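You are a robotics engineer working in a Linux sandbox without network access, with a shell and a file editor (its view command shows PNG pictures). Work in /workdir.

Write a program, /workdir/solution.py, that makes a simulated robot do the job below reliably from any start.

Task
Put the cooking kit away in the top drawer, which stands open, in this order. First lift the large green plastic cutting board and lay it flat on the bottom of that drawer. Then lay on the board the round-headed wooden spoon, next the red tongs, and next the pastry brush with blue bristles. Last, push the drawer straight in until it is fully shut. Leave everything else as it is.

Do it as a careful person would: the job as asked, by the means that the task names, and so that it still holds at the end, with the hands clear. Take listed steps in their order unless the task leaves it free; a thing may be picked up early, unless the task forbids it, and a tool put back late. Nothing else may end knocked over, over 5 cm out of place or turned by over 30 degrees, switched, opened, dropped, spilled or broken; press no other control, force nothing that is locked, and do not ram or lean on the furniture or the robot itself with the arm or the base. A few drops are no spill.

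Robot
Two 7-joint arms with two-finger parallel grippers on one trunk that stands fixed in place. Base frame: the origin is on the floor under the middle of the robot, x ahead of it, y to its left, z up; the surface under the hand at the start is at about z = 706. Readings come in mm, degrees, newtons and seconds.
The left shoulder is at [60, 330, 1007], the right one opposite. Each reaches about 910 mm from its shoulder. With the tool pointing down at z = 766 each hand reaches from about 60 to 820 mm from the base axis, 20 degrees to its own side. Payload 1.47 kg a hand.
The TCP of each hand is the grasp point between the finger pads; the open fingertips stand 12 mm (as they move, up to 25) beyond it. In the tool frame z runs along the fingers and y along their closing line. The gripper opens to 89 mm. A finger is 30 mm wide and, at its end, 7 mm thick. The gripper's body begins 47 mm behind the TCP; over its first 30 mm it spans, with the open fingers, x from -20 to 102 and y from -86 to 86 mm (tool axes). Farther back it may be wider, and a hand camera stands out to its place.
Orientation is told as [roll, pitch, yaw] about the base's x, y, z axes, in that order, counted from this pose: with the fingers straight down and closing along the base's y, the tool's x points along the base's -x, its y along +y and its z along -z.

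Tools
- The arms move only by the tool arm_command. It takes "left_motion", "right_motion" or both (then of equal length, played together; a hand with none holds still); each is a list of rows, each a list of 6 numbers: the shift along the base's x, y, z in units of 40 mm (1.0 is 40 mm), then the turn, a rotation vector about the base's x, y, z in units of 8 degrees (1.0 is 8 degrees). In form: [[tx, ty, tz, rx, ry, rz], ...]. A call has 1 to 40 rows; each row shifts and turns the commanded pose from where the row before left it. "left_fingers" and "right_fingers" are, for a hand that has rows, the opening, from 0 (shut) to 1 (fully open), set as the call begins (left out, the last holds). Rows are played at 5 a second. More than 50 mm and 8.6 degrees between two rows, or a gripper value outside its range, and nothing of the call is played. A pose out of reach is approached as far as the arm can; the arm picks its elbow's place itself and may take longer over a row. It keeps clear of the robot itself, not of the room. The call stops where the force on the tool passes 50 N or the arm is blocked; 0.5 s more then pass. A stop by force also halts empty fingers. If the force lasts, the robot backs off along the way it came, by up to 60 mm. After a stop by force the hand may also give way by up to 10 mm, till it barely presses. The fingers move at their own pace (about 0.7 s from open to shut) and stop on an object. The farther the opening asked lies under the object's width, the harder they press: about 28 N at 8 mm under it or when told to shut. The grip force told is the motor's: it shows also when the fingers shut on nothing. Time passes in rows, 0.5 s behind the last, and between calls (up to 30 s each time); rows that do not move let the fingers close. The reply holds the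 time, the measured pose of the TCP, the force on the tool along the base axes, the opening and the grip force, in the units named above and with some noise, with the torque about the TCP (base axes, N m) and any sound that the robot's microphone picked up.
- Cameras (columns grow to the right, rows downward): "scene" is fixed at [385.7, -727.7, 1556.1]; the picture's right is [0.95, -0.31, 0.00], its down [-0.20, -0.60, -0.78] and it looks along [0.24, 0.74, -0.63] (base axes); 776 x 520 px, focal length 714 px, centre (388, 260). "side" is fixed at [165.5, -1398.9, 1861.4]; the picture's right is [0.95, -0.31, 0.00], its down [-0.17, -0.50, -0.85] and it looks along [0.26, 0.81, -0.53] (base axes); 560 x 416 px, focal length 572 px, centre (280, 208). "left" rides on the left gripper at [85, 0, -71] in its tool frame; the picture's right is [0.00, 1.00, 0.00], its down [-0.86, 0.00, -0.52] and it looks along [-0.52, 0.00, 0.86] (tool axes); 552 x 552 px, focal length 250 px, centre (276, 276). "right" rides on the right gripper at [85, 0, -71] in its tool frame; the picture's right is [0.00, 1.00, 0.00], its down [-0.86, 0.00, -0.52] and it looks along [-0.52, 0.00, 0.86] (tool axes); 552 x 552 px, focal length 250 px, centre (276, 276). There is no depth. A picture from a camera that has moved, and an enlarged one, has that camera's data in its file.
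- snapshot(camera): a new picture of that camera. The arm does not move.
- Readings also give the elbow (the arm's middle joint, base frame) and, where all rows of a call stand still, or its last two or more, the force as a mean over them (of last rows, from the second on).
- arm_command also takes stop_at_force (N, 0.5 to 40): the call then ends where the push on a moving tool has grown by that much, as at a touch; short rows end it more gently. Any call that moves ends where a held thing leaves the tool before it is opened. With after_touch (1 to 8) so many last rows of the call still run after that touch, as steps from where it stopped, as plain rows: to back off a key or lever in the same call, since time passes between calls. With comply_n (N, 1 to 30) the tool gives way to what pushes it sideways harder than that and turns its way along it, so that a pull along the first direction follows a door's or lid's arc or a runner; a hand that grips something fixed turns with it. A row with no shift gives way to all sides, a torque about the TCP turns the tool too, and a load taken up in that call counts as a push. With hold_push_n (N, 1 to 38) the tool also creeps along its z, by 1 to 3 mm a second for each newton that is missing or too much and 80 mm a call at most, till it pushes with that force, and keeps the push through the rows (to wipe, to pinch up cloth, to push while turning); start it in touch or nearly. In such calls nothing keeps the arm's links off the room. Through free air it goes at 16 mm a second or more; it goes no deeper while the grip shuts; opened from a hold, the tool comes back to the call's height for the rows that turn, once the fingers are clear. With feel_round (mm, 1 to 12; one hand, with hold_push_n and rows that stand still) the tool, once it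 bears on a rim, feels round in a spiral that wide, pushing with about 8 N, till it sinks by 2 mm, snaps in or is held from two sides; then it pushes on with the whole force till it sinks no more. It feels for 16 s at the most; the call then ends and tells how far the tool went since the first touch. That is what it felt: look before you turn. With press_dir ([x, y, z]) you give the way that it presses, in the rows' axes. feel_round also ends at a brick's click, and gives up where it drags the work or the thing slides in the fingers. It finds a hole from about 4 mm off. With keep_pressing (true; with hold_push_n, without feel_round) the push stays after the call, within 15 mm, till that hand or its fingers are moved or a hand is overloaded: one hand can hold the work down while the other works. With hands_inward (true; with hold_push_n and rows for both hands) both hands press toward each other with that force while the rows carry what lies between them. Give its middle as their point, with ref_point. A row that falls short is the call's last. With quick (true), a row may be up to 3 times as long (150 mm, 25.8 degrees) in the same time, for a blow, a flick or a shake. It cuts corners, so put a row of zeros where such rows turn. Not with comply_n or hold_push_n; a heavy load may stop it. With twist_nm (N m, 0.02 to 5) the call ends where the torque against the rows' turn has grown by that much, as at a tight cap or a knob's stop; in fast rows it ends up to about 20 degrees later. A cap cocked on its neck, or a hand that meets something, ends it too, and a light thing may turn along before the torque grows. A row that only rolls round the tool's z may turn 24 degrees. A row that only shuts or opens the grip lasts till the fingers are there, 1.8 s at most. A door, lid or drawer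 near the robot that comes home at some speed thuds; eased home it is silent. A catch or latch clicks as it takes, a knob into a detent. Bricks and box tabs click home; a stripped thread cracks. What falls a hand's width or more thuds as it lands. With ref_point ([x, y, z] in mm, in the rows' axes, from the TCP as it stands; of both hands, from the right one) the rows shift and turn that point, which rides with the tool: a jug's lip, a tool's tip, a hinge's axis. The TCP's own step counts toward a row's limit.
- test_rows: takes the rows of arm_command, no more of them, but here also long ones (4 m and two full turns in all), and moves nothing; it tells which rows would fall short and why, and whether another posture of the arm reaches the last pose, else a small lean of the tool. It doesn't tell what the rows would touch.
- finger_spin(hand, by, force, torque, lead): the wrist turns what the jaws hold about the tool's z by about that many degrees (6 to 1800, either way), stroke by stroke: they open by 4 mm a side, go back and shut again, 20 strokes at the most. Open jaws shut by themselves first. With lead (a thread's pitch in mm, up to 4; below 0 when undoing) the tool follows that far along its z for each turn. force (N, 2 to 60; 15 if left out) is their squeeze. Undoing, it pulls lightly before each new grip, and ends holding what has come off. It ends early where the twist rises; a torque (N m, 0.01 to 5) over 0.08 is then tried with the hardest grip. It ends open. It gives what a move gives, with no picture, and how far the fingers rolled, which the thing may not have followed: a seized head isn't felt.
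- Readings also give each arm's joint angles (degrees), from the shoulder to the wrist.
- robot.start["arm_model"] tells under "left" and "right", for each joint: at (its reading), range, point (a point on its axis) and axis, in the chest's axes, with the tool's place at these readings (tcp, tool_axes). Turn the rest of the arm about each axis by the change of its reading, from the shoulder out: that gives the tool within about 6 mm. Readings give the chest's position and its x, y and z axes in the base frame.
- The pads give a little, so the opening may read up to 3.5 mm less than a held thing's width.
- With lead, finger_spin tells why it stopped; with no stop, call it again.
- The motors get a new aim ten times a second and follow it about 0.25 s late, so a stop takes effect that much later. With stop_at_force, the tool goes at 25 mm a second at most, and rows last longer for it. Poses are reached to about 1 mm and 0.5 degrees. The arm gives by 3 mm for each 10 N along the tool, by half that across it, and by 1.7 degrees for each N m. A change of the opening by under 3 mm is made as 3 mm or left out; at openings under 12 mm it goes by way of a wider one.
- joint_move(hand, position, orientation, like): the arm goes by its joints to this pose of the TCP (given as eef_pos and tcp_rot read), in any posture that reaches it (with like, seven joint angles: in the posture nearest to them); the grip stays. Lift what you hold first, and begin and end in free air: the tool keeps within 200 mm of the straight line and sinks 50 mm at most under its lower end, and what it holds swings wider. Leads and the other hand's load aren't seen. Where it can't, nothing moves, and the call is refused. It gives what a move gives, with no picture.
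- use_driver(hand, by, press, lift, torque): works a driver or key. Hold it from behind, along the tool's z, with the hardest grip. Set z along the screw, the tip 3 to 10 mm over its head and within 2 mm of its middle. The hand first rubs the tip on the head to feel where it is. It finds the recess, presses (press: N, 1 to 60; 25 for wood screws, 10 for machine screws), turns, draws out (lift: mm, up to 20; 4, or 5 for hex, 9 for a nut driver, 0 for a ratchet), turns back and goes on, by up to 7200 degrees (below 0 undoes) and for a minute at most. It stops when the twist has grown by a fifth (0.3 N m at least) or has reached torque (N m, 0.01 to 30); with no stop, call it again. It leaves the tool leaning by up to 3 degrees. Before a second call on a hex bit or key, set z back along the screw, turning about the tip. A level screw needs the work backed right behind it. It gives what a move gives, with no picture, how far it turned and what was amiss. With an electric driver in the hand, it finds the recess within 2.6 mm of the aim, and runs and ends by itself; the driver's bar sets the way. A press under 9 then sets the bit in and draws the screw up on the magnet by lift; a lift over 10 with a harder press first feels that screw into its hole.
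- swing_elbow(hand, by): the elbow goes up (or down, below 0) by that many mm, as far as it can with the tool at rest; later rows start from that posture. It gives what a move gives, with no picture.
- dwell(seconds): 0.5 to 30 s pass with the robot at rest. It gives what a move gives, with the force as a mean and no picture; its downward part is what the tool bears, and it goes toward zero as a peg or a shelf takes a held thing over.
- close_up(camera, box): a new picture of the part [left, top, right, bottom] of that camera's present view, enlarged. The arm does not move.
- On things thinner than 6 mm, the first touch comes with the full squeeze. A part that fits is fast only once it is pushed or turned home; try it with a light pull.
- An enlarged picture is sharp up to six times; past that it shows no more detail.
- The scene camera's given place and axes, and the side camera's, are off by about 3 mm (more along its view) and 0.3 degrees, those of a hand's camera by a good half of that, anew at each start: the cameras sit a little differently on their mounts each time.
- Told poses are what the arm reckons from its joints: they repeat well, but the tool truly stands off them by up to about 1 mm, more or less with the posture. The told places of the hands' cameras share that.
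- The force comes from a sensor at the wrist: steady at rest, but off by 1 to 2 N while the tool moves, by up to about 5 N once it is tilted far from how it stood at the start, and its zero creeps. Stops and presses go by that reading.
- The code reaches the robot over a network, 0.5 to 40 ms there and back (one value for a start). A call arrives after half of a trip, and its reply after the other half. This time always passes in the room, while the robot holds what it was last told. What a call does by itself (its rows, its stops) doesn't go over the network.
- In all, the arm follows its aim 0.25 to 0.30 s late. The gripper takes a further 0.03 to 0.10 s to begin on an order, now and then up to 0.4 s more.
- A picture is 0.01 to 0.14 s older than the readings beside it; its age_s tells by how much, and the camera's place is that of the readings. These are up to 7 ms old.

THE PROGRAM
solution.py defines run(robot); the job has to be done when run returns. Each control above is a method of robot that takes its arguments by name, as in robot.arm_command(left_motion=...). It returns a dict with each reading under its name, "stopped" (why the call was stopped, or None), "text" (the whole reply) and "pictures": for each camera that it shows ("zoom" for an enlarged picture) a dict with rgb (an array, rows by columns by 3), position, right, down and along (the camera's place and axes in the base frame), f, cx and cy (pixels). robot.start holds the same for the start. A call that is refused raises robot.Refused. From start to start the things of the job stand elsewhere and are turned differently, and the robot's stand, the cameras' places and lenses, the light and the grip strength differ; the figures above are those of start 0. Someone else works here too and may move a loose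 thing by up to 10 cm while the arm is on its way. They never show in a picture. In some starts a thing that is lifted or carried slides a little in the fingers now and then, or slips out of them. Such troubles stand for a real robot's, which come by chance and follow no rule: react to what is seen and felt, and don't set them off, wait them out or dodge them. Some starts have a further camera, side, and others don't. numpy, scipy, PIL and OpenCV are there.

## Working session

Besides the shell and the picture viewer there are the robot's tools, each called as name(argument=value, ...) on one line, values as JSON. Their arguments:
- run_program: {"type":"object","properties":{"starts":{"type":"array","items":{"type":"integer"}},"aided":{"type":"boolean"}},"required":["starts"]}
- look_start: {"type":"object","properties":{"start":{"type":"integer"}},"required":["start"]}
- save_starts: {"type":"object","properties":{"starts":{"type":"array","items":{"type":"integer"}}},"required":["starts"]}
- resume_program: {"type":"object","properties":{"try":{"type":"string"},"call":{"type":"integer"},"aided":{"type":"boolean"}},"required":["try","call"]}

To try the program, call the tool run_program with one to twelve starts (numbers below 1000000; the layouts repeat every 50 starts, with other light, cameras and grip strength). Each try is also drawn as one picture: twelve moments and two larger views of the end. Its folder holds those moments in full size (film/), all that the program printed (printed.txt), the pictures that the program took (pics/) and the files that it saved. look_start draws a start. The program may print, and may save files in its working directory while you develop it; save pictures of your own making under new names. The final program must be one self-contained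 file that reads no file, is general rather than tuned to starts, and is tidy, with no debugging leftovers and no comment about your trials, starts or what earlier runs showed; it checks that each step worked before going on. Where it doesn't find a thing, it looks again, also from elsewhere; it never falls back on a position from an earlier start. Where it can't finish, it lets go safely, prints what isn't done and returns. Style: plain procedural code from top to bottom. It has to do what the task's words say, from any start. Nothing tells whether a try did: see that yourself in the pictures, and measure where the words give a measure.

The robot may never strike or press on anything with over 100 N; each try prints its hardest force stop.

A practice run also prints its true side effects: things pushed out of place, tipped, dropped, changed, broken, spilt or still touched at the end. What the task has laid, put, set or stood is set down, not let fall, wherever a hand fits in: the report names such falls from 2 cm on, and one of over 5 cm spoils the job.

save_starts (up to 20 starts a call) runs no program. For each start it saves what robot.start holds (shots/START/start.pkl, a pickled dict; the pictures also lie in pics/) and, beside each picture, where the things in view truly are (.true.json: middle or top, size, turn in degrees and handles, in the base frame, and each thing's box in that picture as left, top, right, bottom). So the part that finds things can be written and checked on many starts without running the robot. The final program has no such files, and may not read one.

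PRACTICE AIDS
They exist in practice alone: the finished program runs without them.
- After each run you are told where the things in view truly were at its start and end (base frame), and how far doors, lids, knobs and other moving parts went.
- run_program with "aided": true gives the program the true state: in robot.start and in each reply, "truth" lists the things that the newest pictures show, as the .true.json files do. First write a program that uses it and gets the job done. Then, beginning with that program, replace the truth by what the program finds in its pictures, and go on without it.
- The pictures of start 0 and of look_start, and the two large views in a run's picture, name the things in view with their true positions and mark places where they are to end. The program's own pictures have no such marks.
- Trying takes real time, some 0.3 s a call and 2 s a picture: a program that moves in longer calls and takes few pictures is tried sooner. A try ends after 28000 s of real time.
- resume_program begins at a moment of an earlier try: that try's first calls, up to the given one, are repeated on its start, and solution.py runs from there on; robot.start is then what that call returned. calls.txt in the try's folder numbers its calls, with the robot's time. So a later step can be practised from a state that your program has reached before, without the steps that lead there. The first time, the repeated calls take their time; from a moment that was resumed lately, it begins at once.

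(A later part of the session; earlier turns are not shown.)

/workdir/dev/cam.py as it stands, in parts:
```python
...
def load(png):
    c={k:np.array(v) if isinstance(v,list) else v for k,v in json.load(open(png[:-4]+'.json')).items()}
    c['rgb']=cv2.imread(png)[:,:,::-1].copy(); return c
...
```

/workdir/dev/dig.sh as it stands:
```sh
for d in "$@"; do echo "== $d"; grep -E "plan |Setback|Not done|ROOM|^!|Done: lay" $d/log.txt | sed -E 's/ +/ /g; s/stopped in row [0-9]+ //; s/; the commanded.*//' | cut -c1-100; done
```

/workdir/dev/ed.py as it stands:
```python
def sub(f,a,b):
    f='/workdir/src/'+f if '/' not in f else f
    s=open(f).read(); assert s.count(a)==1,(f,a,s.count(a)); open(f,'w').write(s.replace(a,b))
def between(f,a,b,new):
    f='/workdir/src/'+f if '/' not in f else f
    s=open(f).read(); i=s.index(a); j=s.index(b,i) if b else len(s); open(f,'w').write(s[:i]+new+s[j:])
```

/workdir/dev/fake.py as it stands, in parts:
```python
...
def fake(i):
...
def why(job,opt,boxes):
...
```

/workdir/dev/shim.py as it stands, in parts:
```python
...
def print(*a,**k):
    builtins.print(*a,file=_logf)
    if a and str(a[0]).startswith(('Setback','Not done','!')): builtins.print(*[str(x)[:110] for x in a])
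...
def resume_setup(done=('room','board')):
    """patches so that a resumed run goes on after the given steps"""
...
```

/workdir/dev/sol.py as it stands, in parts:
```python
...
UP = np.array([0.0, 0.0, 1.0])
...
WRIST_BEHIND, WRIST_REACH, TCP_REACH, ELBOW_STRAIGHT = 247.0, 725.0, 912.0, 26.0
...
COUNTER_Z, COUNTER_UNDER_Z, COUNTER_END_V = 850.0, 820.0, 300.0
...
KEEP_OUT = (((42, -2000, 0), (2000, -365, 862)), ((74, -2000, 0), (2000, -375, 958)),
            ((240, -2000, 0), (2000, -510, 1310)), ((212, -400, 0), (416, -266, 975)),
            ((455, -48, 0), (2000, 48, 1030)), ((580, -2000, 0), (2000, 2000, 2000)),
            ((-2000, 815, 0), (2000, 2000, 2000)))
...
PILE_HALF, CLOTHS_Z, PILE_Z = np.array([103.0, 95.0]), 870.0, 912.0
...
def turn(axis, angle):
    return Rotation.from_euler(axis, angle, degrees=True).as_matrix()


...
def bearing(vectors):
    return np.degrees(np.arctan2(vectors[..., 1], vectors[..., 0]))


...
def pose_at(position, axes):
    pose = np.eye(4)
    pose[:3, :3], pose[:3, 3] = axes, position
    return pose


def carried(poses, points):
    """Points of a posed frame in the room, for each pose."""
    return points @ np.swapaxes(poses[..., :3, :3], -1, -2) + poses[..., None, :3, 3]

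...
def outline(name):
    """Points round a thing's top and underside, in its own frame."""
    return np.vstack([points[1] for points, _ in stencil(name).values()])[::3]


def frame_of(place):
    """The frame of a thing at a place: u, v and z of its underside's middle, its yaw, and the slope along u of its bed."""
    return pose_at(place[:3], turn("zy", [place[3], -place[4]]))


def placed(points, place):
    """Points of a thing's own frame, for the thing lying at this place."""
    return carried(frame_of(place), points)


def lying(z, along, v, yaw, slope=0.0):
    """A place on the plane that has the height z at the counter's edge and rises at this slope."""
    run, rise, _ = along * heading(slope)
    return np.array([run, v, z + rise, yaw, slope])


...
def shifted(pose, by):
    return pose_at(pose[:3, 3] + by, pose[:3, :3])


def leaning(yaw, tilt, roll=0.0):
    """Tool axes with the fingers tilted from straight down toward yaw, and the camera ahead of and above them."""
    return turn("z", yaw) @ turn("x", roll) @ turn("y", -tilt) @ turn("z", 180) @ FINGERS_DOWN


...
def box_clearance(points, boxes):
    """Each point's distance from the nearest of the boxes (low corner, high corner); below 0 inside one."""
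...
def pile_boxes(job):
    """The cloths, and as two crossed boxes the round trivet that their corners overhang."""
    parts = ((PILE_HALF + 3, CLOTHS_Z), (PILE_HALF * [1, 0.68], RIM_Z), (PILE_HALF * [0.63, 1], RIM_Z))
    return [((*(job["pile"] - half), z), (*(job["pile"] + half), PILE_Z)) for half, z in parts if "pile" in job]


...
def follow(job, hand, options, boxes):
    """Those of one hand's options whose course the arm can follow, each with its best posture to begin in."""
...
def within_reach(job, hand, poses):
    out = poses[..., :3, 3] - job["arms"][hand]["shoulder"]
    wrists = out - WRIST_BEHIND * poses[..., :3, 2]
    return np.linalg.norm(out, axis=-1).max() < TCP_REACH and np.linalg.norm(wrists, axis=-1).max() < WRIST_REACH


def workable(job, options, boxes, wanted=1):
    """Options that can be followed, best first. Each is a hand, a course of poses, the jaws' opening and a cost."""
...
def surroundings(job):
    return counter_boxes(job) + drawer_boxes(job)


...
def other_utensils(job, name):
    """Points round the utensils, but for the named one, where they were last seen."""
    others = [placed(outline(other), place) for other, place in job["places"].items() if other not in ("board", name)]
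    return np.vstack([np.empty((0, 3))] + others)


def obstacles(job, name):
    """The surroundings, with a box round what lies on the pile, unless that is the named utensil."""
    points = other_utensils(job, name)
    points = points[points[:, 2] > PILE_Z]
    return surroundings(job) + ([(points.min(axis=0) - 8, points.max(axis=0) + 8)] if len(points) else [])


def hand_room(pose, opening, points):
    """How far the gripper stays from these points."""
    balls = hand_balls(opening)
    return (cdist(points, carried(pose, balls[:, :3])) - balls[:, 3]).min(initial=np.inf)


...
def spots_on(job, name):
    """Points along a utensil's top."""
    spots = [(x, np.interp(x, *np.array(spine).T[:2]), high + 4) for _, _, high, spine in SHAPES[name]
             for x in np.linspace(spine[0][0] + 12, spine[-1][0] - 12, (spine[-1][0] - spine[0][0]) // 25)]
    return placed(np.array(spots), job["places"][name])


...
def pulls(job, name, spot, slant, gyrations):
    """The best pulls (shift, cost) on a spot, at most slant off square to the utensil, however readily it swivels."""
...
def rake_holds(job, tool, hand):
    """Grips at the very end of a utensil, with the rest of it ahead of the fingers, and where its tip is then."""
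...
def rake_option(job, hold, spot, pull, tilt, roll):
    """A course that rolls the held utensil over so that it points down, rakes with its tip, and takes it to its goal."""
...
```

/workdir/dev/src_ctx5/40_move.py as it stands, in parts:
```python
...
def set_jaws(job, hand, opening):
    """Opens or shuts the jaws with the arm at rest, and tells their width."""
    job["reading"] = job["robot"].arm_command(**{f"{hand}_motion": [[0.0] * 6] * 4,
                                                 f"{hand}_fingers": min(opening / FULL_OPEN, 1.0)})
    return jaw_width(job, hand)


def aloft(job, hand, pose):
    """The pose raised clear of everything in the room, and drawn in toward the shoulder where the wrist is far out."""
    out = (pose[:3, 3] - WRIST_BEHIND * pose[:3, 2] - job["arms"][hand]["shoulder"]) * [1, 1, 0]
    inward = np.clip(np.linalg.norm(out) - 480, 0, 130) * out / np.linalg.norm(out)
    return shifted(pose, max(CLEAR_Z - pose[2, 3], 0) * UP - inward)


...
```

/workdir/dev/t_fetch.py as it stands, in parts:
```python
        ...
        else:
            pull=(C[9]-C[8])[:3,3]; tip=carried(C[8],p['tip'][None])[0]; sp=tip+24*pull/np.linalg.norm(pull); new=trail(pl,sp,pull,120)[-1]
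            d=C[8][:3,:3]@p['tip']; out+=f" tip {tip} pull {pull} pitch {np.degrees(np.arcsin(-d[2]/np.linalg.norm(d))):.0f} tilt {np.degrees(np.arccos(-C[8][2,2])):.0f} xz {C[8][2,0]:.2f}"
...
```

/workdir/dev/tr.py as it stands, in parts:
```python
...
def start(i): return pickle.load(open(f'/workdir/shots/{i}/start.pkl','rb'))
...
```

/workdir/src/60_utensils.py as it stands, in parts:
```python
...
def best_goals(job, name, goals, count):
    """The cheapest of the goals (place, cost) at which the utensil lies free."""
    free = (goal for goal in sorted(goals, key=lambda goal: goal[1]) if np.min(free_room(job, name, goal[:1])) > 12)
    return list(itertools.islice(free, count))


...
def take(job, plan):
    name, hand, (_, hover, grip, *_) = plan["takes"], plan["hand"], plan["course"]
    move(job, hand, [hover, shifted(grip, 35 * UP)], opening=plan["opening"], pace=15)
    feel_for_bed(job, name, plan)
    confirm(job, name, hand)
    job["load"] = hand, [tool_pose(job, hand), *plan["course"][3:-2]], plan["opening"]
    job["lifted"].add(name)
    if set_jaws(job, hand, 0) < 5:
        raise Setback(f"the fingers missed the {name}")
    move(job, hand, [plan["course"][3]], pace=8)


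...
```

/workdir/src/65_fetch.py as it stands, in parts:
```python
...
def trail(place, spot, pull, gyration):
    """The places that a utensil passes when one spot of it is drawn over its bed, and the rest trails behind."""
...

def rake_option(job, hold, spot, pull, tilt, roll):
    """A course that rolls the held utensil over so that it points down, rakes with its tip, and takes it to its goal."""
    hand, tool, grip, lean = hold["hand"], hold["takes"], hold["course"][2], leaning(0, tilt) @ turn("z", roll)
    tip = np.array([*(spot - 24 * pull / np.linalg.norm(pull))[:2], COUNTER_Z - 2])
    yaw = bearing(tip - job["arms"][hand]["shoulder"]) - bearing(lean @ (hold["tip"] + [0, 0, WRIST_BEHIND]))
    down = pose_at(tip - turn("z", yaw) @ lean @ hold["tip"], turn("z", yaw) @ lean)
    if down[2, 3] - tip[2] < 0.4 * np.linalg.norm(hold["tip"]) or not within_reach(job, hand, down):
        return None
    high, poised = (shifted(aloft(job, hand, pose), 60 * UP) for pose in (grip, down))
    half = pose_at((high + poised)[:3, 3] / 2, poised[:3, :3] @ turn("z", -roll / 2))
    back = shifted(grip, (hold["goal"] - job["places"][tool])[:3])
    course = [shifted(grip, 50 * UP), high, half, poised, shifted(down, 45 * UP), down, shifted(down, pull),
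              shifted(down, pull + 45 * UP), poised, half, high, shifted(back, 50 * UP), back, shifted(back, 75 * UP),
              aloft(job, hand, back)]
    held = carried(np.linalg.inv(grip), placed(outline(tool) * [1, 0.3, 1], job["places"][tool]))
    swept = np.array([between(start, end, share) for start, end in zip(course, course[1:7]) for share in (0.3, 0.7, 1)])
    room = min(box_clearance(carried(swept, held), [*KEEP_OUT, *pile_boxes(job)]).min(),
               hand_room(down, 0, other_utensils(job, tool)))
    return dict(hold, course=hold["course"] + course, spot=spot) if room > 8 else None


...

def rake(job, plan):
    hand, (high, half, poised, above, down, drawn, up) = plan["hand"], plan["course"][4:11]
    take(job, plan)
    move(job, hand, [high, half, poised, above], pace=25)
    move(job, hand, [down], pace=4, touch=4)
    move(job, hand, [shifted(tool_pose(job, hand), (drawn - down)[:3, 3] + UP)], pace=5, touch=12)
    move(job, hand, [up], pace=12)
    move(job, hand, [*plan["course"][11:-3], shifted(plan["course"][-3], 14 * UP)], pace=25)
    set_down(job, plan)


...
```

resume_program(try="026_start18", call=37, aided=true)

```text
start 18: the program ran to its end; ended at 456 s after 170 calls; force stops 0; side effects: none; picture: runs/033_start18/film.png
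truly, at the start (base frame, mm): plastic board middle [870.0, 60.0, 917.0], turned -90.0 degrees; top linen unit drawer inside top [513.0, -49.0, 706.0], turned -90.0 degrees; wooden spoon middle [1080.0, -76.0, 858.0], turned 103.0 degrees; tongs middle [817.0, -238.0, 865.0], turned -176.0 degrees; pastry brush middle [790.0, -300.0, 857.0], turned 0.0 degrees; top linen unit drawer middle [445.0, -49.0, 725.0], slid to 450.0 (shut 0.0, open 495.0)
truly, at the end (base frame, mm): plastic board middle [532.0, -47.0, 711.0], turned -90.0 degrees; top linen unit drawer inside top [513.0, -49.0, 706.0], turned -90.0 degrees; wooden spoon middle [589.0, -48.0, 724.0], turned 89.0 degrees; tongs middle [528.0, -21.0, 731.0], turned -91.0 degrees; pastry brush middle [442.0, -43.0, 722.0], turned -91.0 degrees; top linen unit drawer middle [446.0, -49.0, 725.0], slid to 449.9 (shut 0.0, open 495.0)
truly, parts that move: top linen unit drawer slides from 0 (shut) to 495 (open) mm: 450 at the start, 449.9 to 450 on the way, 449.9 at the end; second linen unit drawer slides from 0 (shut) to 495 (open) mm: 0 at the start, 0 to 0 on the way, 0 at the end; soap dispenser pump slides from 0 (shut) to 13 (open) mm: -0 at the start, -0 to -0 on the way, -0 at the end; third linen unit drawer slides from 0 (shut) to 495 (open) mm: 0 at the start, 0 to 0 on the way, 0 at the end
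```

resume_program(try="025_start16", call=41, aided=true)

```text
start 16: the program ran to its end; ended at 521 s after 194 calls; force stops 0; side effects: none; picture: runs/034_start16/film.png
truly, at the start (base frame, mm): plastic board middle [920.0, 110.0, 917.0], turned -90.0 degrees; top linen unit drawer inside top [563.0, 1.0, 706.0], turned -90.0 degrees; wooden spoon middle [1103.0, -91.0, 858.0], turned -8.0 degrees; tongs middle [949.0, -200.0, 865.0], turned 176.0 degrees; pastry brush middle [800.0, -293.0, 856.0], turned 15.0 degrees; top linen unit drawer middle [495.0, 1.0, 725.0], slid to 450.0 (shut 0.0, open 495.0)
truly, at the end (base frame, mm): plastic board middle [586.0, -1.0, 711.0], turned -90.0 degrees; top linen unit drawer inside top [563.0, 1.0, 706.0], turned -90.0 degrees; wooden spoon middle [633.0, 0.0, 724.0], turned 90.0 degrees; tongs middle [570.0, 14.0, 731.0], turned -90.0 degrees; pastry brush middle [482.0, -1.0, 722.0], turned -88.0 degrees; top linen unit drawer middle [496.0, 1.0, 725.0], slid to 449.8 (shut 0.0, open 495.0)
truly, parts that move: top linen unit drawer slides from 0 (shut) to 495 (open) mm: 450 at the start, 449.8 to 450 on the way, 449.8 at the end; second linen unit drawer slides from 0 (shut) to 495 (open) mm: 0 at the start, 0 to 0 on the way, 0 at the end; soap dispenser pump slides from 0 (shut) to 13 (open) mm: -0 at the start, -0 to -0 on the way, -0 at the end; third linen unit drawer slides from 0 (shut) to 495 (open) mm: 0 at the start, 0 to 0 on the way, 0 at the end
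Setback: the fingers met something above the brush.
```

```bash
cd /workdir; sh dev/dig.sh runs/033_start18 runs/034_start16 | cut -c1-90; grep -B9 -A1 "met something" runs/034_start16/log.txt | cut -c1-170| sed -E 's/ q \[[^]]*\]//; s/like \[[^]]*\]//'; cd dev; cat > t_rake.py <<'E'
from fake import *
job=fake(22); job['places']['board']=np.array([-130,0,705.5,90.,0])
job['places'].update(spoon=lying(850,392.5,-95.2,109.6),tongs=lying(850,38.9,-94.1,93),brush=lying(850,123,-256.5,0.2))
name='spoon'
for tool in ('tongs','brush'):
    place=job['places'][tool]; goal=lying(PILE_Z,*job['pile'],place[3])
    after = dict(job, places={**job["places"], tool: goal})
    strokes = [(spot, *pull) for spot in spots_on(job, name) for pull in pulls(after, name, spot, 40, (105, 140))[:2]]
    print(tool,len(strokes)); 
    if tool=='tongs':
        for s in strokes: print('   ',s[0],s[1],round(s[2]))
    for hold in rake_holds(job,tool,None):
        opts=[rake_option(job, dict(hold, goal=goal, cost=hold["total"] + cost), spot, pull, tilt, roll) for (spot,pull,cost),tilt,roll in itertools.product(strokes,(70,80,90),(-175,-150,-125,125,150,175))]
        opts=[o for o in opts if o]; r=[o for o in opts if within_reach(job,o['hand'],np.array(o['course']))]
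        print(' hold',hold['hand'],hold['tip'],hold['opening'],round(hold['total']),len(opts),len(r),len(workable(job,opts,surroundings(job),99)))
        if r and hold['hand']=='right': why(job,dict(r[0],posture=follow(job,'right',[hold],surroundings(job))[0]['posture']),surroundings(job))
E
OMP_NUM_THREADS=1 python3 t_rake.py
```

```text
== runs/033_start18
ROOM err [0. 0.] 0.0 -439.0
 plan carry spoon 0.4 None
 plan drag spoon 0.1 None
 plan rake spoon 8.3 ('right', 'tongs', -278, 60, '[-115. 0.]', -20)
 plan rake spoon 4.2 ('right', 'tongs', -274, 60, '[-115. 0.]', -12)
 plan carry spoon 0.3 None
 plan drag spoon 0.1 None
 plan rake spoon 4.5 ('right', 'tongs', -111, 60, '[-115. 0.]', -52)
 plan rake spoon 3.4 ('right', 'tongs', -109, 60, '[-115. 0.]', -47)
 plan carry spoon 0.7 ('right', 'spoon', -140, 61, '[ 130. -120. 850. 16.7]', 132)
 plan drag spoon 0.4 ('right', 'spoon', -138, 55, '[-99.6 -57.5]', 6)
 plan drag spoon 0.2 ('right', 'spoon', -138, 55, '[-81.3 -81.3]', 17)
 plan carry spoon 1.3 ('right', 'spoon', -125, 40, '[-78.8 3.4 716.5 89.3]', 90)
 plan drag spoon 1.4 ('right', 'spoon', -138, 40, '[-115. 0.]', -36)
 plan drag spoon 0.8 ('right', 'spoon', -138, 40, '[-115. 0.]', -34)
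 plan carry spoon 0.2 None
 plan drag spoon 1.8 ('right', 'spoon', -138, 20, '[-72.4 -19.4]', -37)
 plan drag spoon 1.1 ('right', 'spoon', -138, 20, '[-72.4 -19.4]', -36)
 plan carry spoon 1.6 ('right', 'spoon', 40, 30, '[-78.9 3.3 716.5 89.2]', 19)
 plan carry spoon 0.6 ('right', 'spoon', 40, 30, '[-80.6 3.8 716.5 89.4]', 19)
Done: lay the spoon on the board.
 plan carry tongs 1.4 ('left', 'tongs', 20, 40, '[-155.9 29.1 716.5 -90.4]', 35)
 plan carry tongs 0.7 ('left', 'tongs', 20, 40, '[-156.4 30. 716.5 -90.7]', 35)
Done: lay the tongs on the board.
 plan carry brush 1.7 ('right', 'brush', -20, 15, '[-228.7 5.2 716.5 -90.7]', 12)
 plan carry brush 0.7 ('right', 'brush', -20, 15, '[-228.5 3.4 716.5 -90.4]', 13)
Done: lay the brush on the board.
== runs/034_start16
ROOM err [0. 0.] 0.0 -439.0
 plan carry spoon 0.4 None
 plan drag spoon 0.1 None
 plan rake spoon 9.3 ('right', 'tongs', -73, 60, '[-81.3 -81.3]', -41)
 plan rake spoon 3.9 ('right', 'tongs', -74, 60, '[-81.3 -81.3]', -39)
 plan carry spoon 0.4 None
 plan drag spoon 0.1 None
 plan rake spoon 4.8 ('right', 'brush', 216, 60, '[-81.3 -81.3]', -61)
 plan rake spoon 3.5 ('right', 'brush', 212, 60, '[-81.3 -81.3]', -58)
 plan carry spoon 0.4 None
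 plan drag spoon 0.1 None
 plan rake spoon 4.4 ('right', 'brush', 263, 60, '[-81.3 -81.3]', -63)
 plan rake spoon 3.5 ('right', 'brush', 257, 60, '[-81.3 -81.3]', -61)
 plan carry spoon 3.7 ('right', 'spoon', -140, 50, '[ 160. -210. 850. 11.4]', 60)
 plan carry spoon 0.9 ('right', 'spoon', -140, 60, '[ 130. -180. 850. 11.5]', 93)
 plan carry spoon 1.6 ('right', 'spoon', 10, 30, '[-87.6 -4.6 716.5 89.9]', 30)
 plan carry spoon 0.7 ('right', 'spoon', 10, 30, '[-87.6 -4.6 716.5 89.9]', 36)
Done: lay the spoon on the board.
 plan carry tongs 1.5 ('left', 'tongs', 35, 40, '[-165.3 20.4 716.5 -90. ]', 47)
 plan carry tongs 0.7 ('left', 'tongs', 35, 40, '[-165.6 22.5 716.5 -90.1]', 58)
Done: lay the tongs on the board.
 plan carry brush 1.8 ('right', 'brush', -5, 15, '[-237.5 -4.4 716.5 -90.1]', 8)
 plan carry brush 0.7 ('right', 'brush', -5, 15, '[-237.6 -4.2 716.5 -90.1]', 10)
Setback: the fingers met something above the brush.
 plan carry brush 1.7 ('right', 'brush', 10, 30, '[-237.6 -4.4 716.5 -90.1]', 16)
 plan carry brush 0.6 ('right', 'brush', 10, 30, '[-237.5 -4.4 716.5 -90.1]', 18)
Done: lay the brush on the board.
  [160] 457s arm r [  72.1 -289.7  956.9] t15 y17 F [-0.1  0.2  0.3] w 88.8 0.0   
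      see board [-139.6   -4.4  705.5   89.9    0. ] 0.67 err [ 2.4 -5.6] -0.1 true [-134.   -2.  711.] tilt 0 z [705.0, 716.0] @162
      see spoon [-93.8  -1.8 716.5  89.8   0. ] 1.0 err [-0.8  6.8] -0.2 true [-87.  -1. 724.] tilt 13 z [711.0, 737.0] @162
      see tongs [-167.3   21.8  716.5  -88.6    0. ] 0.47 err [ 1.2 -3.3] 1.4 true [-150.   13.  731.] tilt 0 z [716.0, 746.0] @162
      see brush [  78.7 -287.5  850.    17.1    0. ] 0.99 err [0.1 1.5] 0.1 true [  79. -289.  856.] tilt 3 z [849.0, 863.0] @162
   plan carry brush 0.7 ('right', 'brush', -5, 15, '[-237.6   -4.2  716.5  -90.1]', 10)
  [163] 463s arm r [  81.2 -286.4  912.5] t15 y16 F [0.  0.3 0.2] w 38.0 0.1   
  [164] 465s arm r [  81.7 -286.7  885.9] t15 y17 F [-1.1 -0.1  2.8] w 38.0 0.4   
  [165] 466s arm r [  81.6 -286.5  886. ] t15 y17 F [-0.3  0.2  1.4] w 38.0 0.1  stopped in row 3 (right hand): the force on the tool chan
Setback: the fingers met something above the brush.
  [166] 467s arm r [  81.6 -286.3  945.1] t15 y17 F [-0.1  0.2 -0.2] w 38.0 0.1   
tongs 23
    [ 438.8 -225.2  863. ] [-115.    0.    0.] -14
    [ 438.8 -225.2  863. ] [-111.1   29.8    0. ] -12
    [ 430.4 -201.6  863. ] [-115.    0.    0.] -9
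    [ 430.4 -201.6  863. ] [ 72.4 -19.4   0. ] -7
    [ 422.  -177.9  863. ] [-115.    0.    0.] 24
    [ 422.  -177.9  863. ] [-111.1  -29.8    0. ] 29
    [ 413.5 -154.3  863. ] [-111.1  -29.8    0. ] 34
    [ 405.1 -130.7  863. ] [-72.4 -19.4   0. ] 3
    [ 405.1 -130.7  863. ] [-111.1  -29.8    0. ] 39
    [ 396.7 -107.   863. ] [-38.6 -10.4   0. ] -6
    [ 396.7 -107.   863. ] [-72.4 -19.4   0. ] 4
    [388.3 -83.4 863. ] [-38.6 -10.4   0. ] -9
    [388.3 -83.4 863. ] [-34.6 -20.    0. ] -9
    [379.9 -59.7 863. ] [-38.6 -10.4   0. ] -12
    [379.9 -59.7 863. ] [-34.6 -20.    0. ] -11
    [371.5 -36.1 863. ] [-65.  -37.5   0. ] -29
    [371.5 -36.1 863. ] [-99.6 -57.5   0. ] -21
    [363.  -12.5 863. ] [-99.6 -57.5   0. ] -50
    [363.  -12.5 863. ] [-65.  -37.5   0. ] -28
    [354.6  11.2 863. ] [-99.6 -57.5   0. ] -48
    [354.6  11.2 863. ] [-81.3 -81.3   0. ] -45
    [346.2  34.8 863. ] [-81.3 -81.3   0. ] -43
    [346.2  34.8 863. ] [-99.6 -57.5   0. ] -43
 hold right [137.3  -0.  185.5] 44 -12 244 0 0
 hold right [147.  -0. 197.] 41 -8 259 0 0
 hold right [144.7   0.  198.9] 41 -4 260 0 0
brush 23
 hold right [ 83.    0.  191.3] 34 -14 0 0 0
 hold right [ 75.5   0.  178.3] 34 -9 0 0 0
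 hold right [ 85.6   0.  189.8] 34 -8 0 0 0
```

```bash
cd /workdir; grep -v "see board\|see tongs\|see brush" runs/034_start16/log.txt | sed -n 8,75p | cut -c1-150| sed -E 's/ q \[[^]]*\]?//; s/like \[[^]]*\]?//; s/ +/ /g' | grep -v "w 8[6-8]\|w 3[0-9]"; grep -A9 "met something" runs/034_start16/log.txt | cut -c1-100| grep "\[1"; grep "\[17[3-9]\]" runs/034_start16/log.txt | cut -c1-100; ls runs/034_start16/pics | grep png | tail -22 | tr '\n' ' '
```

```text
 see spoon [381.5 -94.2 850. -7.7 0. ] 0.95 err [-1.1 -2.4] 0.3 true [383. -92. 858.] tilt 0 z [850.0, 866.0] @7
 plan rake spoon 3.9 ('right', 'tongs', -74, 60, '[-81.3 -81.3]', -39)
 [10] 115s arm r [ 105.4 -177.3 870.2] t61 y-4 F [1.3 0.6 1.6] w 82.4 0.1 stopped in row 10 (right hand): th
 [14] 124s arm r [ 105.7 -178.4 875.6] t60 y-4 F [1. 1. 0.3] w 6.8 6.5 
 [15] 126s arm r [ 105.5 -177.6 926.4] t60 y-5 F [ 0.9 0.9 -1.3] w 6.8 6.8 
 [16] 134s arm r [ 104.2 -185.9 1068.4] t70 y2 F [ 0.6 1.3 -1.1] w 6.8 7.2 
 [17] 135s arm r [ 138.2 -176.9 1042.6] t70 y2 F [ 0.9 0.5 -1.5] w 6.8 6.5 
 [18] 138s arm r [ 138. -175.8 995.9] t70 y2 F [ 0.6 0.7 -1.8] w 6.8 6.9 
 [19] 144s arm r [ 56.8 -256.9 996.3] t70 y2 F [ 1.1 1. -1.3] w 6.8 6.9 
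 [20] 145s arm r [ 57.3 -257.2 1042.3] t70 y2 F [ 0.9 0.9 -1.7] w 6.8 6.6 
 [21] 154s arm r [ 45.7 -11.9 1041.1] t60 y-4 F [ 0.8 0.6 -1.5] w 6.8 6.6 
 [22] 156s arm r [ 67.5 118.5 953.3] t60 y-4 F [ 0.2 0.5 -0.2] w 6.8 6.3 
 [23] 159s arm r [ 67.4 118.5 935.7] t60 y-4 F [1. 0.9 1.4] w 6.8 5.6 stopped in row 8 (right hand): the force on t
 see spoon [381.1 -90.6 850. -8.9 0. ] 0.97 err [-2. 1.1] -0.9 true [383. -92. 858.] tilt 0 z [850.0, 866.0] @29
 see spoon [375.1 -93.5 850. -8.1 0. ] 0.98 err [-7.6 -2.6] -0.1 true [383. -92. 858.] tilt 0 z [850.0, 866.0] @31
 plan carry spoon 0.4 None
 plan drag spoon 0.1 None
 plan rake spoon 4.8 ('right', 'brush', 216, 60, '[-81.3 -81.3]', -61)
 see spoon [375.9 -95.3 850. -7.3 0. ] 0.89 err [-6.5 -4.2] 0.7 true [383. -92. 858.] tilt 0 z [850.0, 866.0] @35
 plan rake spoon 3.5 ('right', 'brush', 212, 60, '[-81.3 -81.3]', -58)
 [42] 197s arm r [ -26.4 -322.1 873.9] t60 y15 F [ 0.6 0.8 -0.3] w 14.8 27.8 
 [43] 199s arm r [ -26.7 -323.1 927.4] t60 y15 F [ 0.5 1. -0.6] w 14.8 28.3 
 [44] 208s arm r [ 18.3 -154.8 1119.8] t70 y15 F [ 0.5 1.1 -1.3] w 14.8 27.8 
 [45] 211s arm r [ 113.3 -107.7 1036.8] t70 y15 F [ 0.6 1.1 -1.7] w 14.8 27.9 
 [46] 213s arm r [ 114.1 -107.3 1016. ] t70 y15 F [ 0.3 0.8 -1.3] w 14.8 28.1 stopped in row 8 (right hand): the fo
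 [47] 218s arm r [ 32.7 -189. 1016.7] t70 y15 F [ 0.6 0.9 -1.5] w 14.8 27.9 
 [48] 219s arm r [ 33.1 -189.5 1037.9] t70 y15 F [ 0.5 0.8 -1.6] w 14.8 27.7 
 [49] 228s arm r [ -26.5 -320.7 1119.5] t60 y15 F [ 0.1 0.7 -1. ] w 14.8 27.8 
 [50] 230s arm r [ -26.3 -321.2 890.6] t60 y15 F [ 0.4 0.8 -1.1] w 14.8 27.5 
 [51] 233s arm r [ -26.1 -322.5 873.4] t60 y15 F [ 0.5 0.9 -0.4] w 14.8 27.6 stopped in row 8 (right hand): the fo
 see spoon [378.8 -93.1 850. -7.3 0. ] 0.92 err [-5.7 -3.9] 0.7 true [385. -90. 858.] tilt 13 z [845.0, 871.0] @57
 see spoon [377.7 -91.8 850. -8.1 0. ] 0.98 err [-6.9 -2.8] -0.1 true [385. -90. 858.] tilt 13 z [845.0, 871.0] @59
 plan carry spoon 0.4 None
 plan drag spoon 0.1 None
 plan rake spoon 4.4 ('right', 'brush', 263, 60, '[-81.3 -81.3]', -63)
 see spoon [375.6 -95.5 850. -6.2 0. ] 0.79 err [-8.6 -6.7] 1.8 true [385. -90. 858.] tilt 13 z [845.0, 871.0] @63
 plan rake spoon 3.5 ('right', 'brush', 257, 60, '[-81.3 -81.3]', -61)
 [70] 267s arm r [ -27. -321.6 874.4] t60 y15 F [ 0.4 0.4 -0.5] w 14.8 27.4 
 [71] 269s arm r [ -27.2 -321.6 926.8] t60 y15 F [ 0.2 0.8 -1.1] w 14.8 27.6 
 [72] 278s arm r [ 31.1 -117.1 1120.7] t80 y21 F [ 0.2 1.2 -2.3] w 14.8 28.2 
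 [73] 280s arm r [128.7 -89.8 999.1] t80 y21 F [ 0.4 1.1 -2.2] w 14.8 27.7 
  [166] 467s arm r [  81.6 -286.3  945.1] t15 y17 F [-0.1  0.2 -0.2] w 38.0 0.1 q [  6  50  -7  52  
  [167] 470s arm r [ -48.3 -291.7 1060.3] t15 y19 F [0.  0.1 0.2] w 38.0 0.0 q [  9  15  -8  87   7 
  [169] 476s joi r [   0.1 -267.9 1059.5] t30 y11 F [0.  0.2 0.2] w 38.0 0.1 q [-40  22  52  94 -22 
  [170] 477s arm r [ 129.3 -258.1  954.9] t30 y11 F [0.1 0.3 0.2] w 88.8 0.1 q [-15  54  37  58 -35 
  [173] 482s arm r [ 145.8 -255.8  916.7] t30 y11 F [0.  0.4 0.2] w 38.8 0.1 q [-12  60  35  52 -35 
  [174] 485s arm r [ 144.1 -255.4  884.7] t30 y10 F [0.1 0.4 0.3] w 38.8 0.0 q [-12  61  34  55 -36 
  [175] 487s arm r [ 144.1 -255.5  877.9] t30 y10 F [0.  0.2 0.8] w 38.8 0.0 q [-12  62  34  55 -36 
  [176] 488s arm r [ 145.2 -255.4  879.8] t30 y10 F [0.3 0.1 0. ] w 38.8 0.1 q [-12  62  34  54 -36 
  [179] 491s arm r [ 145.1 -254.9  879.6] t30 y10 F [0.3 0.  0.2] w 22.0 27.9 q [-12  62  34  54 -36
190_scene.png 200_right.png 201_scene.png 203_scene.png 207_left.png 208_scene.png 213_left.png 214_scene.png 224_left.png 225_scene.png 227_scene.png 231_right.png 232_scene.png 238_scene.png 241_right.png 242_scene.png 247_right.png 248_scene.png 258_right.png 259_scene.png 262_right.png 263_scene.png 
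```

```bash
cd /workdir; sed -n 52,58p runs/034_start16/calls.txt; cat > dev/x7.py <<'E'
def _run(robot):
    import pickle
    st=pickle.load(open('/workdir/shots/0/start.pkl','rb'))
    for k in ('arm_model','chest axes','chest position'): robot.start.setdefault(k,st[k])
    def g(o,n=4):
        r=robot.arm_command(right_motion=[[0.]*6]*n,right_fingers=o/88.8); print('!',o,r['clock'],r['right_gripper_width'],r['right_gripper_force'],r['stopped'])
    print('!',robot.start['right_gripper_width'],robot.start['right_gripper_force'])
    g(0);g(0,10);g(4);g(0);g(14);g(0);g(25);g(0)
E
./mk dev/x7.py
```

```text
52 116.3 s arm_command
53 116.3 s snapshot
54 116.5 s snapshot
55 123.5 s arm_command
56 125.7 s arm_command
57 134.2 s arm_command
58 135.2 s arm_command
1497 solution.py
```

resume_program(try="034_start16", call=55, aided=true)

```text
start 16: the program ran to its end; ended at 150 s after 8 calls; force stops 0; side effects: tongs is still touched; tongs/arm is still touched; picture: runs/035_start16/film.png
truly, at the start (base frame, mm): plastic board middle [920.0, 110.0, 917.0], turned -90.0 degrees; top linen unit drawer inside top [563.0, 1.0, 706.0], turned -90.0 degrees; wooden spoon middle [1103.0, -91.0, 858.0], turned -8.0 degrees; tongs middle [949.0, -200.0, 865.0], turned 176.0 degrees; pastry brush middle [800.0, -293.0, 856.0], turned 15.0 degrees; top linen unit drawer middle [495.0, 1.0, 725.0], slid to 450.0 (shut 0.0, open 495.0)
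truly, at the end (base frame, mm): plastic board middle [586.0, -1.0, 711.0], turned -90.0 degrees; top linen unit drawer inside top [563.0, 1.0, 706.0], turned -90.0 degrees; wooden spoon middle [1103.0, -91.0, 858.0], turned -8.0 degrees; tongs middle [959.0, -184.0, 865.0], turned 169.0 degrees; pastry brush middle [800.0, -293.0, 856.0], turned 15.0 degrees; top linen unit drawer middle [496.0, 1.0, 725.0], slid to 449.8 (shut 0.0, open 495.0); tall white cup middle [986.0, -315.0, 909.0], turned -90.0 degrees; glass tumbler middle [846.0, -418.0, 901.0], turned -90.0 degrees; pot holder middle [918.0, 109.0, 907.0], turned -90.0 degrees; tall white cup middle [1086.0, -315.0, 909.0], turned -90.0 degrees; folded tea towel middle [920.0, 110.0, 876.0], turned -90.0 degrees; trivet middle [920.0, 110.0, 859.0], turned -90.0 degrees; folded tea towel middle [920.0, 110.0, 893.0], turned -90.0 degrees; glass tumbler middle [853.0, -504.0, 901.0], turned -90.0 degrees; wire draining rack middle [973.0, -470.0, 853.0], turned -90.0 degrees; cream enamel tray middle [1017.0, -468.0, 877.0], turned -89.0 degrees
truly, parts that move: top linen unit drawer slides from 0 (shut) to 495 (open) mm: 450 at the start, 449.8 to 450 on the way, 449.8 at the end
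! 6.8 5.8
! 0 124.9 6.8 6.3 None
! 0 127.4 6.8 5.7 None
! 4 128.8 6.8 6.5 None
! 0 135.0 6.8 5.6 None
! 14 136.6 12.0 1.8 None
! 0 142.7 6.8 12.5 None
! 25 144.3 26.0 1.8 None
! 0 150.5 6.8 3.3 None
```

```bash
cd /workdir; python3 - <<'E'
import re,glob
for f in sorted(glob.glob('runs/0[23]*/log.txt')):
    L=open(f).read().split('\n'); cur=None
    for i,l in enumerate(L):
        m=re.search(r"plan \w+ \w+ [\d.]+ \('\w+', 'tongs', (-?\d+), (\d+)",l) or re.search(r"plan tongs.*?'\w+', (-?\d+), (\d+)",l)
        if m: cur=m.groups()
        elif 'plan' in l: cur=None
        w=re.search(r"\] w ([\d.]+) ([\d.]+) ",l)
        if cur and w and float(w[2])>2.5 and 4<float(w[1])<20: print(f[5:16],cur,w[1],w[2],end=' | '); cur=None
E
cat > dev/x7.py <<'E'
def _run(robot):
    import pickle
    st=pickle.load(open('/workdir/shots/0/start.pkl','rb'))
    for k in ('arm_model','chest axes','chest position'): robot.start.setdefault(k,st[k])
    def g(o,n=4,z=0.):
        r=robot.arm_command(right_motion=[[0,0,z,0,0,0.]]*n,right_fingers=o/88.8); print('!',o,n,z,r['clock'],r['right_gripper_width'],r['right_gripper_force'],r['stopped'], r['text'][-150:] if 0 else '')
    g(0,4,0.01);g(25);g(0,5,0.01);g(0);g(9);g(0,5,-0.01);g(0);g(14);g(0,8,-0.005);g(0)
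E
./mk dev/x7.py
```

```text
021_start2/ ('20', '40') 12.0 27.5 | 021_start5/ ('-25', '15') 12.9 27.6 | 021_start7/ ('-25', '30') 13.7 23.8 | 021_start8/ ('-25', '15') 12.9 26.0 | 022_start10 ('35', '50') 11.5 23.4 | 022_start11 ('-25', '15') 12.9 25.8 | 022_start12 ('-25', '15') 12.8 23.8 | 022_start13 ('-25', '30') 12.7 28.1 | 022_start14 ('-25', '30') 12.7 26.9 | 022_start2/ ('35', '30') 11.6 25.6 | 022_start4/ ('-25', '30') 12.8 25.8 | 022_start8/ ('-25', '15') 12.9 26.5 | 023_start15 ('50', '40') 10.6 24.4 | 023_start17 ('-55', '50') 14.0 21.2 | 023_start19 ('-25', '30') 12.9 23.6 | 023_start20 ('50', '41') 11.3 23.7 | 023_start23 ('-25', '40') 13.6 20.3 | 023_start26 ('-25', '30') 12.7 25.4 | 023_start27 ('-25', '15') 12.8 27.4 | 023_start28 ('-130', '60') 16.0 28.1 | 023_start28 ('-25', '15') 12.7 24.6 | 023_start30 ('-130', '40') 17.9 24.7 | 023_start30 ('-25', '15') 12.9 22.7 | 023_start36 ('-25', '50') 13.2 25.7 | 024_start17 ('-40', '15') 13.1 21.2 | 024_start24 ('-25', '15') 12.8 22.9 | 024_start26 ('-40', '15') 13.3 27.9 | 024_start33 ('-55', '15') 13.7 27.6 | 024_start34 ('-25', '30') 12.9 24.8 | 024_start34 ('-55', '15') 13.7 25.9 | 024_start39 ('-55', '30') 13.6 28.3 | 028_start18 ('125', '60') 7.2 28.7 | 028_start18 ('125', '60') 7.2 27.6 | 029_start18 ('-270', '60') 7.2 11.4 | 029_start18 ('-266', '60') 6.7 27.5 | 030_start22 ('53', '50') 15.1 26.8 | 030_start22 ('36', '50') 6.8 9.6 | 030_start22 ('19', '50') 6.8 26.7 | 031_start16 ('1', '60') 6.8 13.7 | 033_start18 ('-274', '60') 7.2 27.6 | 033_start18 ('-109', '60') 6.7 27.9 | 033_start18 ('20', '40') 11.5 27.2 | 034_start16 ('-74', '60') 6.8 6.5 | 034_start16 ('35', '40') 11.2 25.9 | 1496 solution.py
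```

resume_program(try="034_start16", call=55, aided=true)

```text
start 16: the program ran to its end; ended at 149 s after 10 calls; force stops 0; side effects: tongs is still touched; tongs/arm is still touched; picture: runs/036_start16/film.png
truly, at the start (base frame, mm): plastic board middle [920.0, 110.0, 917.0], turned -90.0 degrees; top linen unit drawer inside top [563.0, 1.0, 706.0], turned -90.0 degrees; wooden spoon middle [1103.0, -91.0, 858.0], turned -8.0 degrees; tongs middle [949.0, -200.0, 865.0], turned 176.0 degrees; pastry brush middle [800.0, -293.0, 856.0], turned 15.0 degrees; top linen unit drawer middle [495.0, 1.0, 725.0], slid to 450.0 (shut 0.0, open 495.0)
truly, at the end (base frame, mm): plastic board middle [586.0, -1.0, 711.0], turned -90.0 degrees; top linen unit drawer inside top [563.0, 1.0, 706.0], turned -90.0 degrees; wooden spoon middle [1103.0, -91.0, 858.0], turned -8.0 degrees; tongs middle [959.0, -183.0, 865.0], turned 169.0 degrees; pastry brush middle [800.0, -293.0, 856.0], turned 15.0 degrees; top linen unit drawer middle [496.0, 1.0, 725.0], slid to 449.8 (shut 0.0, open 495.0); tall white cup middle [986.0, -315.0, 909.0], turned -90.0 degrees; glass tumbler middle [846.0, -418.0, 901.0], turned -90.0 degrees; pot holder middle [918.0, 109.0, 907.0], turned -90.0 degrees; tall white cup middle [1086.0, -315.0, 909.0], turned -90.0 degrees; folded tea towel middle [920.0, 110.0, 876.0], turned -90.0 degrees; trivet middle [920.0, 110.0, 859.0], turned -90.0 degrees; folded tea towel middle [920.0, 110.0, 893.0], turned -90.0 degrees; glass tumbler middle [853.0, -504.0, 901.0], turned -90.0 degrees; wire draining rack middle [973.0, -470.0, 853.0], turned -90.0 degrees; cream enamel tray middle [1017.0,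 -468.0, 877.0], turned -89.0 degrees
truly, parts that move: top linen unit drawer slides from 0 (shut) to 495 (open) mm: 450 at the start, 449.8 to 450 on the way, 449.8 at the end
! 0 4 0.01 124.8 6.8 6.3 None 
! 25 4 0.0 126.4 24.0 1.9 None 
! 0 5 0.01 132.8 6.8 4.4 None 
! 0 4 0.0 134.2 6.8 4.9 None 
! 9 4 0.0 135.6 10.0 2.4 None 
! 0 5 -0.01 137.3 6.8 17.9 None 
! 0 4 0.0 138.7 6.8 18.2 None 
! 14 4 0.0 140.3 14.8 2.2 None 
! 0 8 -0.005 147.2 6.8 2.7 None 
! 0 4 0.0 148.6 6.8 2.9 None
```

```bash
cd /workdir/dev; python3 - <<'E'
from ed import *
f='40_move.py'
sub(f,'''def aloft(''','''def squeeze(job, hand):
    """Shuts the jaws, again from close by where something springy has left the grip weak, and tells their width."""
    width = set_jaws(job, hand, 0)
    for _ in range(3):
        if job["reading"][f"{hand}_gripper_force"] < 15:
            set_jaws(job, hand, width + 3)
            width = set_jaws(job, hand, 0)
    return width


def aloft(''')
sub('60_utensils.py','''    if set_jaws(job, hand, 0) < 5:''','''    if squeeze(job, hand) < 5:''')
f='65_fetch.py'
between(f,'def rake_option','def rake(job','''def rake_option(job, hold, spot, pull, behind, tilt, roll):
    """A course that rolls the held utensil over so that it points down, rakes with its tip, and takes it to its goal."""
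    hand, tool, grip, lean = hold["hand"], hold["takes"], hold["course"][2], leaning(0, tilt) @ turn("z", roll)
    run_up = behind * pull / np.linalg.norm(pull)
    tip = np.array([*(spot - run_up)[:2], COUNTER_Z - 20])
    yaw = bearing(tip - job["arms"][hand]["shoulder"]) - bearing(lean @ (hold["tip"] + [0, 0, WRIST_BEHIND]))
    down = pose_at(tip - turn("z", yaw) @ lean @ hold["tip"], turn("z", yaw) @ lean)
    if down[2, 3] - tip[2] < 0.4 * np.linalg.norm(hold["tip"]) or not within_reach(job, hand, down):
        return None
    drawn, back = shifted(down, pull + 0.5 * run_up), frame_of(hold["goal"]) @ np.linalg.inv(frame_of(job["places"][tool])) @ grip
    high, poised, over = (shifted(aloft(job, hand, pose), 60 * UP) for pose in (grip, down, back))
    rolling, unrolling = (pose_at((end + poised)[:3, 3] / 2, poised[:3, :3] @ turn("z", -roll / 2)) for end in (high, over))
    course = [shifted(grip, 50 * UP), high, rolling, poised, shifted(down, 65 * UP), down, drawn, shifted(drawn, 65 * UP),
              poised, unrolling, over, shifted(back, 50 * UP), back, shifted(back, 75 * UP), aloft(job, hand, back)]
    held = carried(np.linalg.inv(grip), placed(outline(tool) * [1, 0.3, 1], job["places"][tool]))
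    swept = np.array([between(start, end, share) for start, end in zip(course, course[1:12]) for share in (0.3, 0.7, 1)])
    room = min(box_clearance(carried(swept, held), [*KEEP_OUT, *pile_boxes(job)]).min(),
               hand_room(down, 0, other_utensils(job, tool)))
    return dict(hold, course=hold["course"] + course, spot=spot) if room > 8 else None


def rake_choices(job, name, hold):
    """Each way to rake with this hold; the held utensil ends out of the way on the pile, or else where it was."""
    tool, grip = hold["takes"], hold["course"][2]
    place, to_pile = job["places"][tool], job["pile"] - job["arms"][hold["hand"]]["shoulder"][:2]
    on_pile = lying(PILE_Z, *job["pile"], place[3] + bearing(to_pile) - bearing(grip[:3, 2]))
    for goal, goal_cost in best_goals(job, tool, [(on_pile, 0)], 1) + [(place, 30)]:
        after = dict(job, places={**job["places"], tool: goal})
        strokes = [(spot, *pull) for spot in spots_on(job, name) for pull in pulls(after, name, spot, 40, (105, 140))[:2]]
        for (spot, pull, cost), behind, tilt, roll in itertools.product(strokes, (42, 28), (70, 80, 90),
                                                                        (-175, -150, -125, 125, 150, 175)):
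            yield dict(hold, goal=goal, cost=hold["total"] + goal_cost + cost - behind), spot, pull, behind, tilt, roll


def plan_rake(job, name, hand=None):
    """The best way to rake a utensil nearer with another one."""
    tools = [tool for tool, place in job["places"].items() if tool not in (name, "board") and place[2] in (COUNTER_Z, PILE_Z)]
    choices = [choice for tool in tools for hold in rake_holds(job, tool, hand) for choice in rake_choices(job, name, hold)]
    choices.sort(key=lambda choice: choice[0]["cost"])
    for first in range(0, len(choices), 600):
        options = filter(None, (rake_option(job, *choice) for choice in choices[first:first + 600]))
        if plans := workable(job, options, surroundings(job)):
            return plans[0]
    return None


''')
sub(f,"hand, (high, half, poised, above, down, drawn, up) =","hand, (high, rolling, poised, above, down, drawn, up) =")
sub(f,"[high, half, poised, above], pace=25","[high, rolling, poised, above], pace=25")
sub('/workdir/dev/t_fetch.py',"sp=tip+24*pull/np.linalg.norm(pull); new=trail(pl,sp,pull,120)[-1]","sp=p['spot']; b=np.linalg.norm((sp-tip)[:2]); out+=f' behind {b:.0f} goal {p[\"goal\"][:4]}'; new=trail(pl,sp,pull*(1-(b-12)/np.linalg.norm(pull)),120)[-1]")
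E
cd ..; ./mk; cd dev; (OMP_NUM_THREADS=1 timeout 550 python3 t_fetch.py 16:spoon 18:spoon  > /tmp/a.txt &  OMP_NUM_THREADS=1 timeout 550 python3 t_fetch.py 22:spoon 22:spoon:392.5:-95.2:109.6 22:spoon:398:-86:109 ; wait; cat /tmp/a.txt) | cut -c1-200
```

```text
1507 solution.py
22:spoon
   plan_rake right tongs x36 t50 c-94 12s behind 42 goal [200.  109.  912.   22.8] tip [408.9 -10.1 830. ] pull [-117.8  -68.     0. ] pitch 40 tilt 80 xz -0.85 -> [ 321.5 -131.8  850.   130.5]
   plan_drag right spoon x138 t55 c-27 1s pull [-111.1  -29.8    0. ] -> [ 234.5 -134.8  850.   145.5]
   plan_carry right spoon x55 t40 c31 1s -> [-78.    0.  716.5  90. ]
22:spoon:392.5:-95.2:109.6
   plan_rake right tongs x55 t50 c-82 11s behind 42 goal [200.  109.  912.   22.8] tip [399.4   8.5 830. ] pull [-117.8  -68.     0. ] pitch 37 tilt 70 xz -0.54 -> [ 331.5 -129.3  850.   133.4]
   plan_drag right spoon x138 t68 c-21 1s pull [-111.1  -29.8    0. ] -> [ 242.6 -132.   850.   147.9]
   plan_carry right spoon x55 t40 c31 2s -> [-78.    0.  716.5  90. ]
22:spoon:398:-86:109
   plan_rake right tongs x40 t50 c-92 10s behind 42 goal [200.  109.  912.   22.8] tip [414.   -5.7 830. ] pull [-117.8  -68.     0. ] pitch 40 tilt 80 xz -0.85 -> [ 325.6 -128.1  850.   129.5]
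   plan_drag right spoon x138 t68 c-22 1s pull [-111.1  -29.8    0. ] -> [ 239.4 -131.2  850.   144.6]
   plan_carry right spoon x55 t40 c38 2s -> [-78.    0.  716.5  90. ]
16:spoon
   plan_rake right tongs x-73 t60 c-76 17s behind 42 goal [200.  109.  912.  207.1] tip [350.6 -53.6 830. ] pull [-96.2 -96.2   0. ] pitch 34 tilt 70 xz -0.54 -> [ 308.2 -150.5  850.     7. ]
   plan_drag right spoon x-138 t55 c-27 2s pull [-111.1  -29.8    0. ] -> [ 196.4 -175.1  850.     9.2]
   plan_carry right spoon x-125 t15 c57 3s -> [-78.    0.  716.5  90. ]
18:spoon
   plan_rake right tongs x-281 t60 c-52 11s behind 42 goal [ 200.   109.   912.  -154.3] tip [ 477.4 -137.   830. ] pull [-136.    0.    0.] pitch 24 tilt 80 xz -0.56 -> [352.6 -26.5 850.   78.1]
   plan_rake left tongs x-10 t60 c-68 10s behind 42 goal [ 200.   109.   912.  -198.4] tip [ 370.  -126.1  830. ] pull [-131.4  -35.2    0. ] pitch 34 tilt 70 xz -0.54 -> [287.4 -69.  850.   57.7]
   plan_carry right spoon x-140 t34 c89 2s -> [ 130.  -180.   850.    -2.3]
   plan_carry right spoon x40 t30 c20 2s -> [-78.    0.  716.5 -90. ]
```

```bash
cd /workdir/dev; python3 - <<'E'
from ed import *
f='65_fetch.py'
between(f,"    room = min(box_clearance(carried(swept","    return dict(hold, course",'''    standing = [(low, high) for low, high in obstacles(job, tool) if high[2] > COUNTER_Z]
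    room = min(box_clearance(carried(swept, held), standing).min(),
               *(hand_room(pose, 0, other_utensils(job, tool)) for pose in (down, drawn)))
''')
E
cd ..; cat > dev/x6.py <<'E'
STEPS={k:STEPS[k] for k in ("room","board","spoon","tongs")}
ATTEMPTS=7
resume_setup()
E
./mk dev/x6.py
```

```text
1511 solution.py
```

resume_program(try="026_start22", call=37, aided=true)

```text
start 22: the program ran to its end; ended at 312 s after 108 calls; force stops 0; side effects: none; picture: runs/037_start22/film.png
truly, at the start (base frame, mm): plastic board middle [870.0, 10.0, 917.0], turned -90.0 degrees; top linen unit drawer inside top [513.0, -99.0, 706.0], turned -90.0 degrees; wooden spoon middle [1064.0, -189.0, 858.0], turned 110.0 degrees; tongs middle [694.0, -174.0, 865.0], turned 93.0 degrees; pastry brush middle [790.0, -350.0, 857.0], turned 0.0 degrees; top linen unit drawer middle [445.0, -99.0, 725.0], slid to 450.0 (shut 0.0, open 495.0)
truly, at the end (base frame, mm): plastic board middle [534.0, -99.0, 711.0], turned -90.0 degrees; top linen unit drawer inside top [513.0, -99.0, 706.0], turned -90.0 degrees; wooden spoon middle [581.0, -96.0, 724.0], turned 90.0 degrees; tongs middle [526.0, -118.0, 731.0], turned -87.0 degrees; pastry brush middle [790.0, -350.0, 857.0], turned 0.0 degrees; top linen unit drawer middle [446.0, -99.0, 725.0], slid to 450.0 (shut 0.0, open 495.0)
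truly, parts that move: top linen unit drawer slides from 0 (shut) to 495 (open) mm: 450 at the start, 450 to 450 on the way, 450 at the end; soap dispenser pump slides from 0 (shut) to 13 (open) mm: -0 at the start, -0 to -0 on the way, -0 at the end; second linen unit drawer slides from 0 (shut) to 495 (open) mm: 0 at the start, 0 to 0 on the way, 0 at the end; third linen unit drawer slides from 0 (shut) to 495 (open) mm: 0 at the start, 0 to 0 on the way, 0 at the end
Setback: stopped in row 11 (right hand): the held thing left the tool; the commanded pose is now the measured
```

resume_program(try="025_start16", call=41, aided=true)

```text
start 16: the program ran to its end; ended at 274 s after 76 calls; force stops 0; side effects: none; picture: runs/038_start16/film.png
truly, at the start (base frame, mm): plastic board middle [920.0, 110.0, 917.0], turned -90.0 degrees; top linen unit drawer inside top [563.0, 1.0, 706.0], turned -90.0 degrees; wooden spoon middle [1103.0, -91.0, 858.0], turned -8.0 degrees; tongs middle [949.0, -200.0, 865.0], turned 176.0 degrees; pastry brush middle [800.0, -293.0, 856.0], turned 15.0 degrees; top linen unit drawer middle [495.0, 1.0, 725.0], slid to 450.0 (shut 0.0, open 495.0)
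truly, at the end (base frame, mm): plastic board middle [586.0, -1.0, 711.0], turned -90.0 degrees; top linen unit drawer inside top [563.0, 1.0, 706.0], turned -90.0 degrees; wooden spoon middle [632.0, 0.0, 724.0], turned 90.0 degrees; tongs middle [569.0, -5.0, 731.0], turned -90.0 degrees; pastry brush middle [800.0, -293.0, 856.0], turned 15.0 degrees; top linen unit drawer middle [496.0, 1.0, 725.0], slid to 449.8 (shut 0.0, open 495.0)
truly, parts that move: top linen unit drawer slides from 0 (shut) to 495 (open) mm: 450 at the start, 449.8 to 450 on the way, 449.8 at the end; second linen unit drawer slides from 0 (shut) to 495 (open) mm: 0 at the start, 0 to 0 on the way, 0 at the end; soap dispenser pump slides from 0 (shut) to 13 (open) mm: -0 at the start, -0 to -0 on the way, -0 at the end
```

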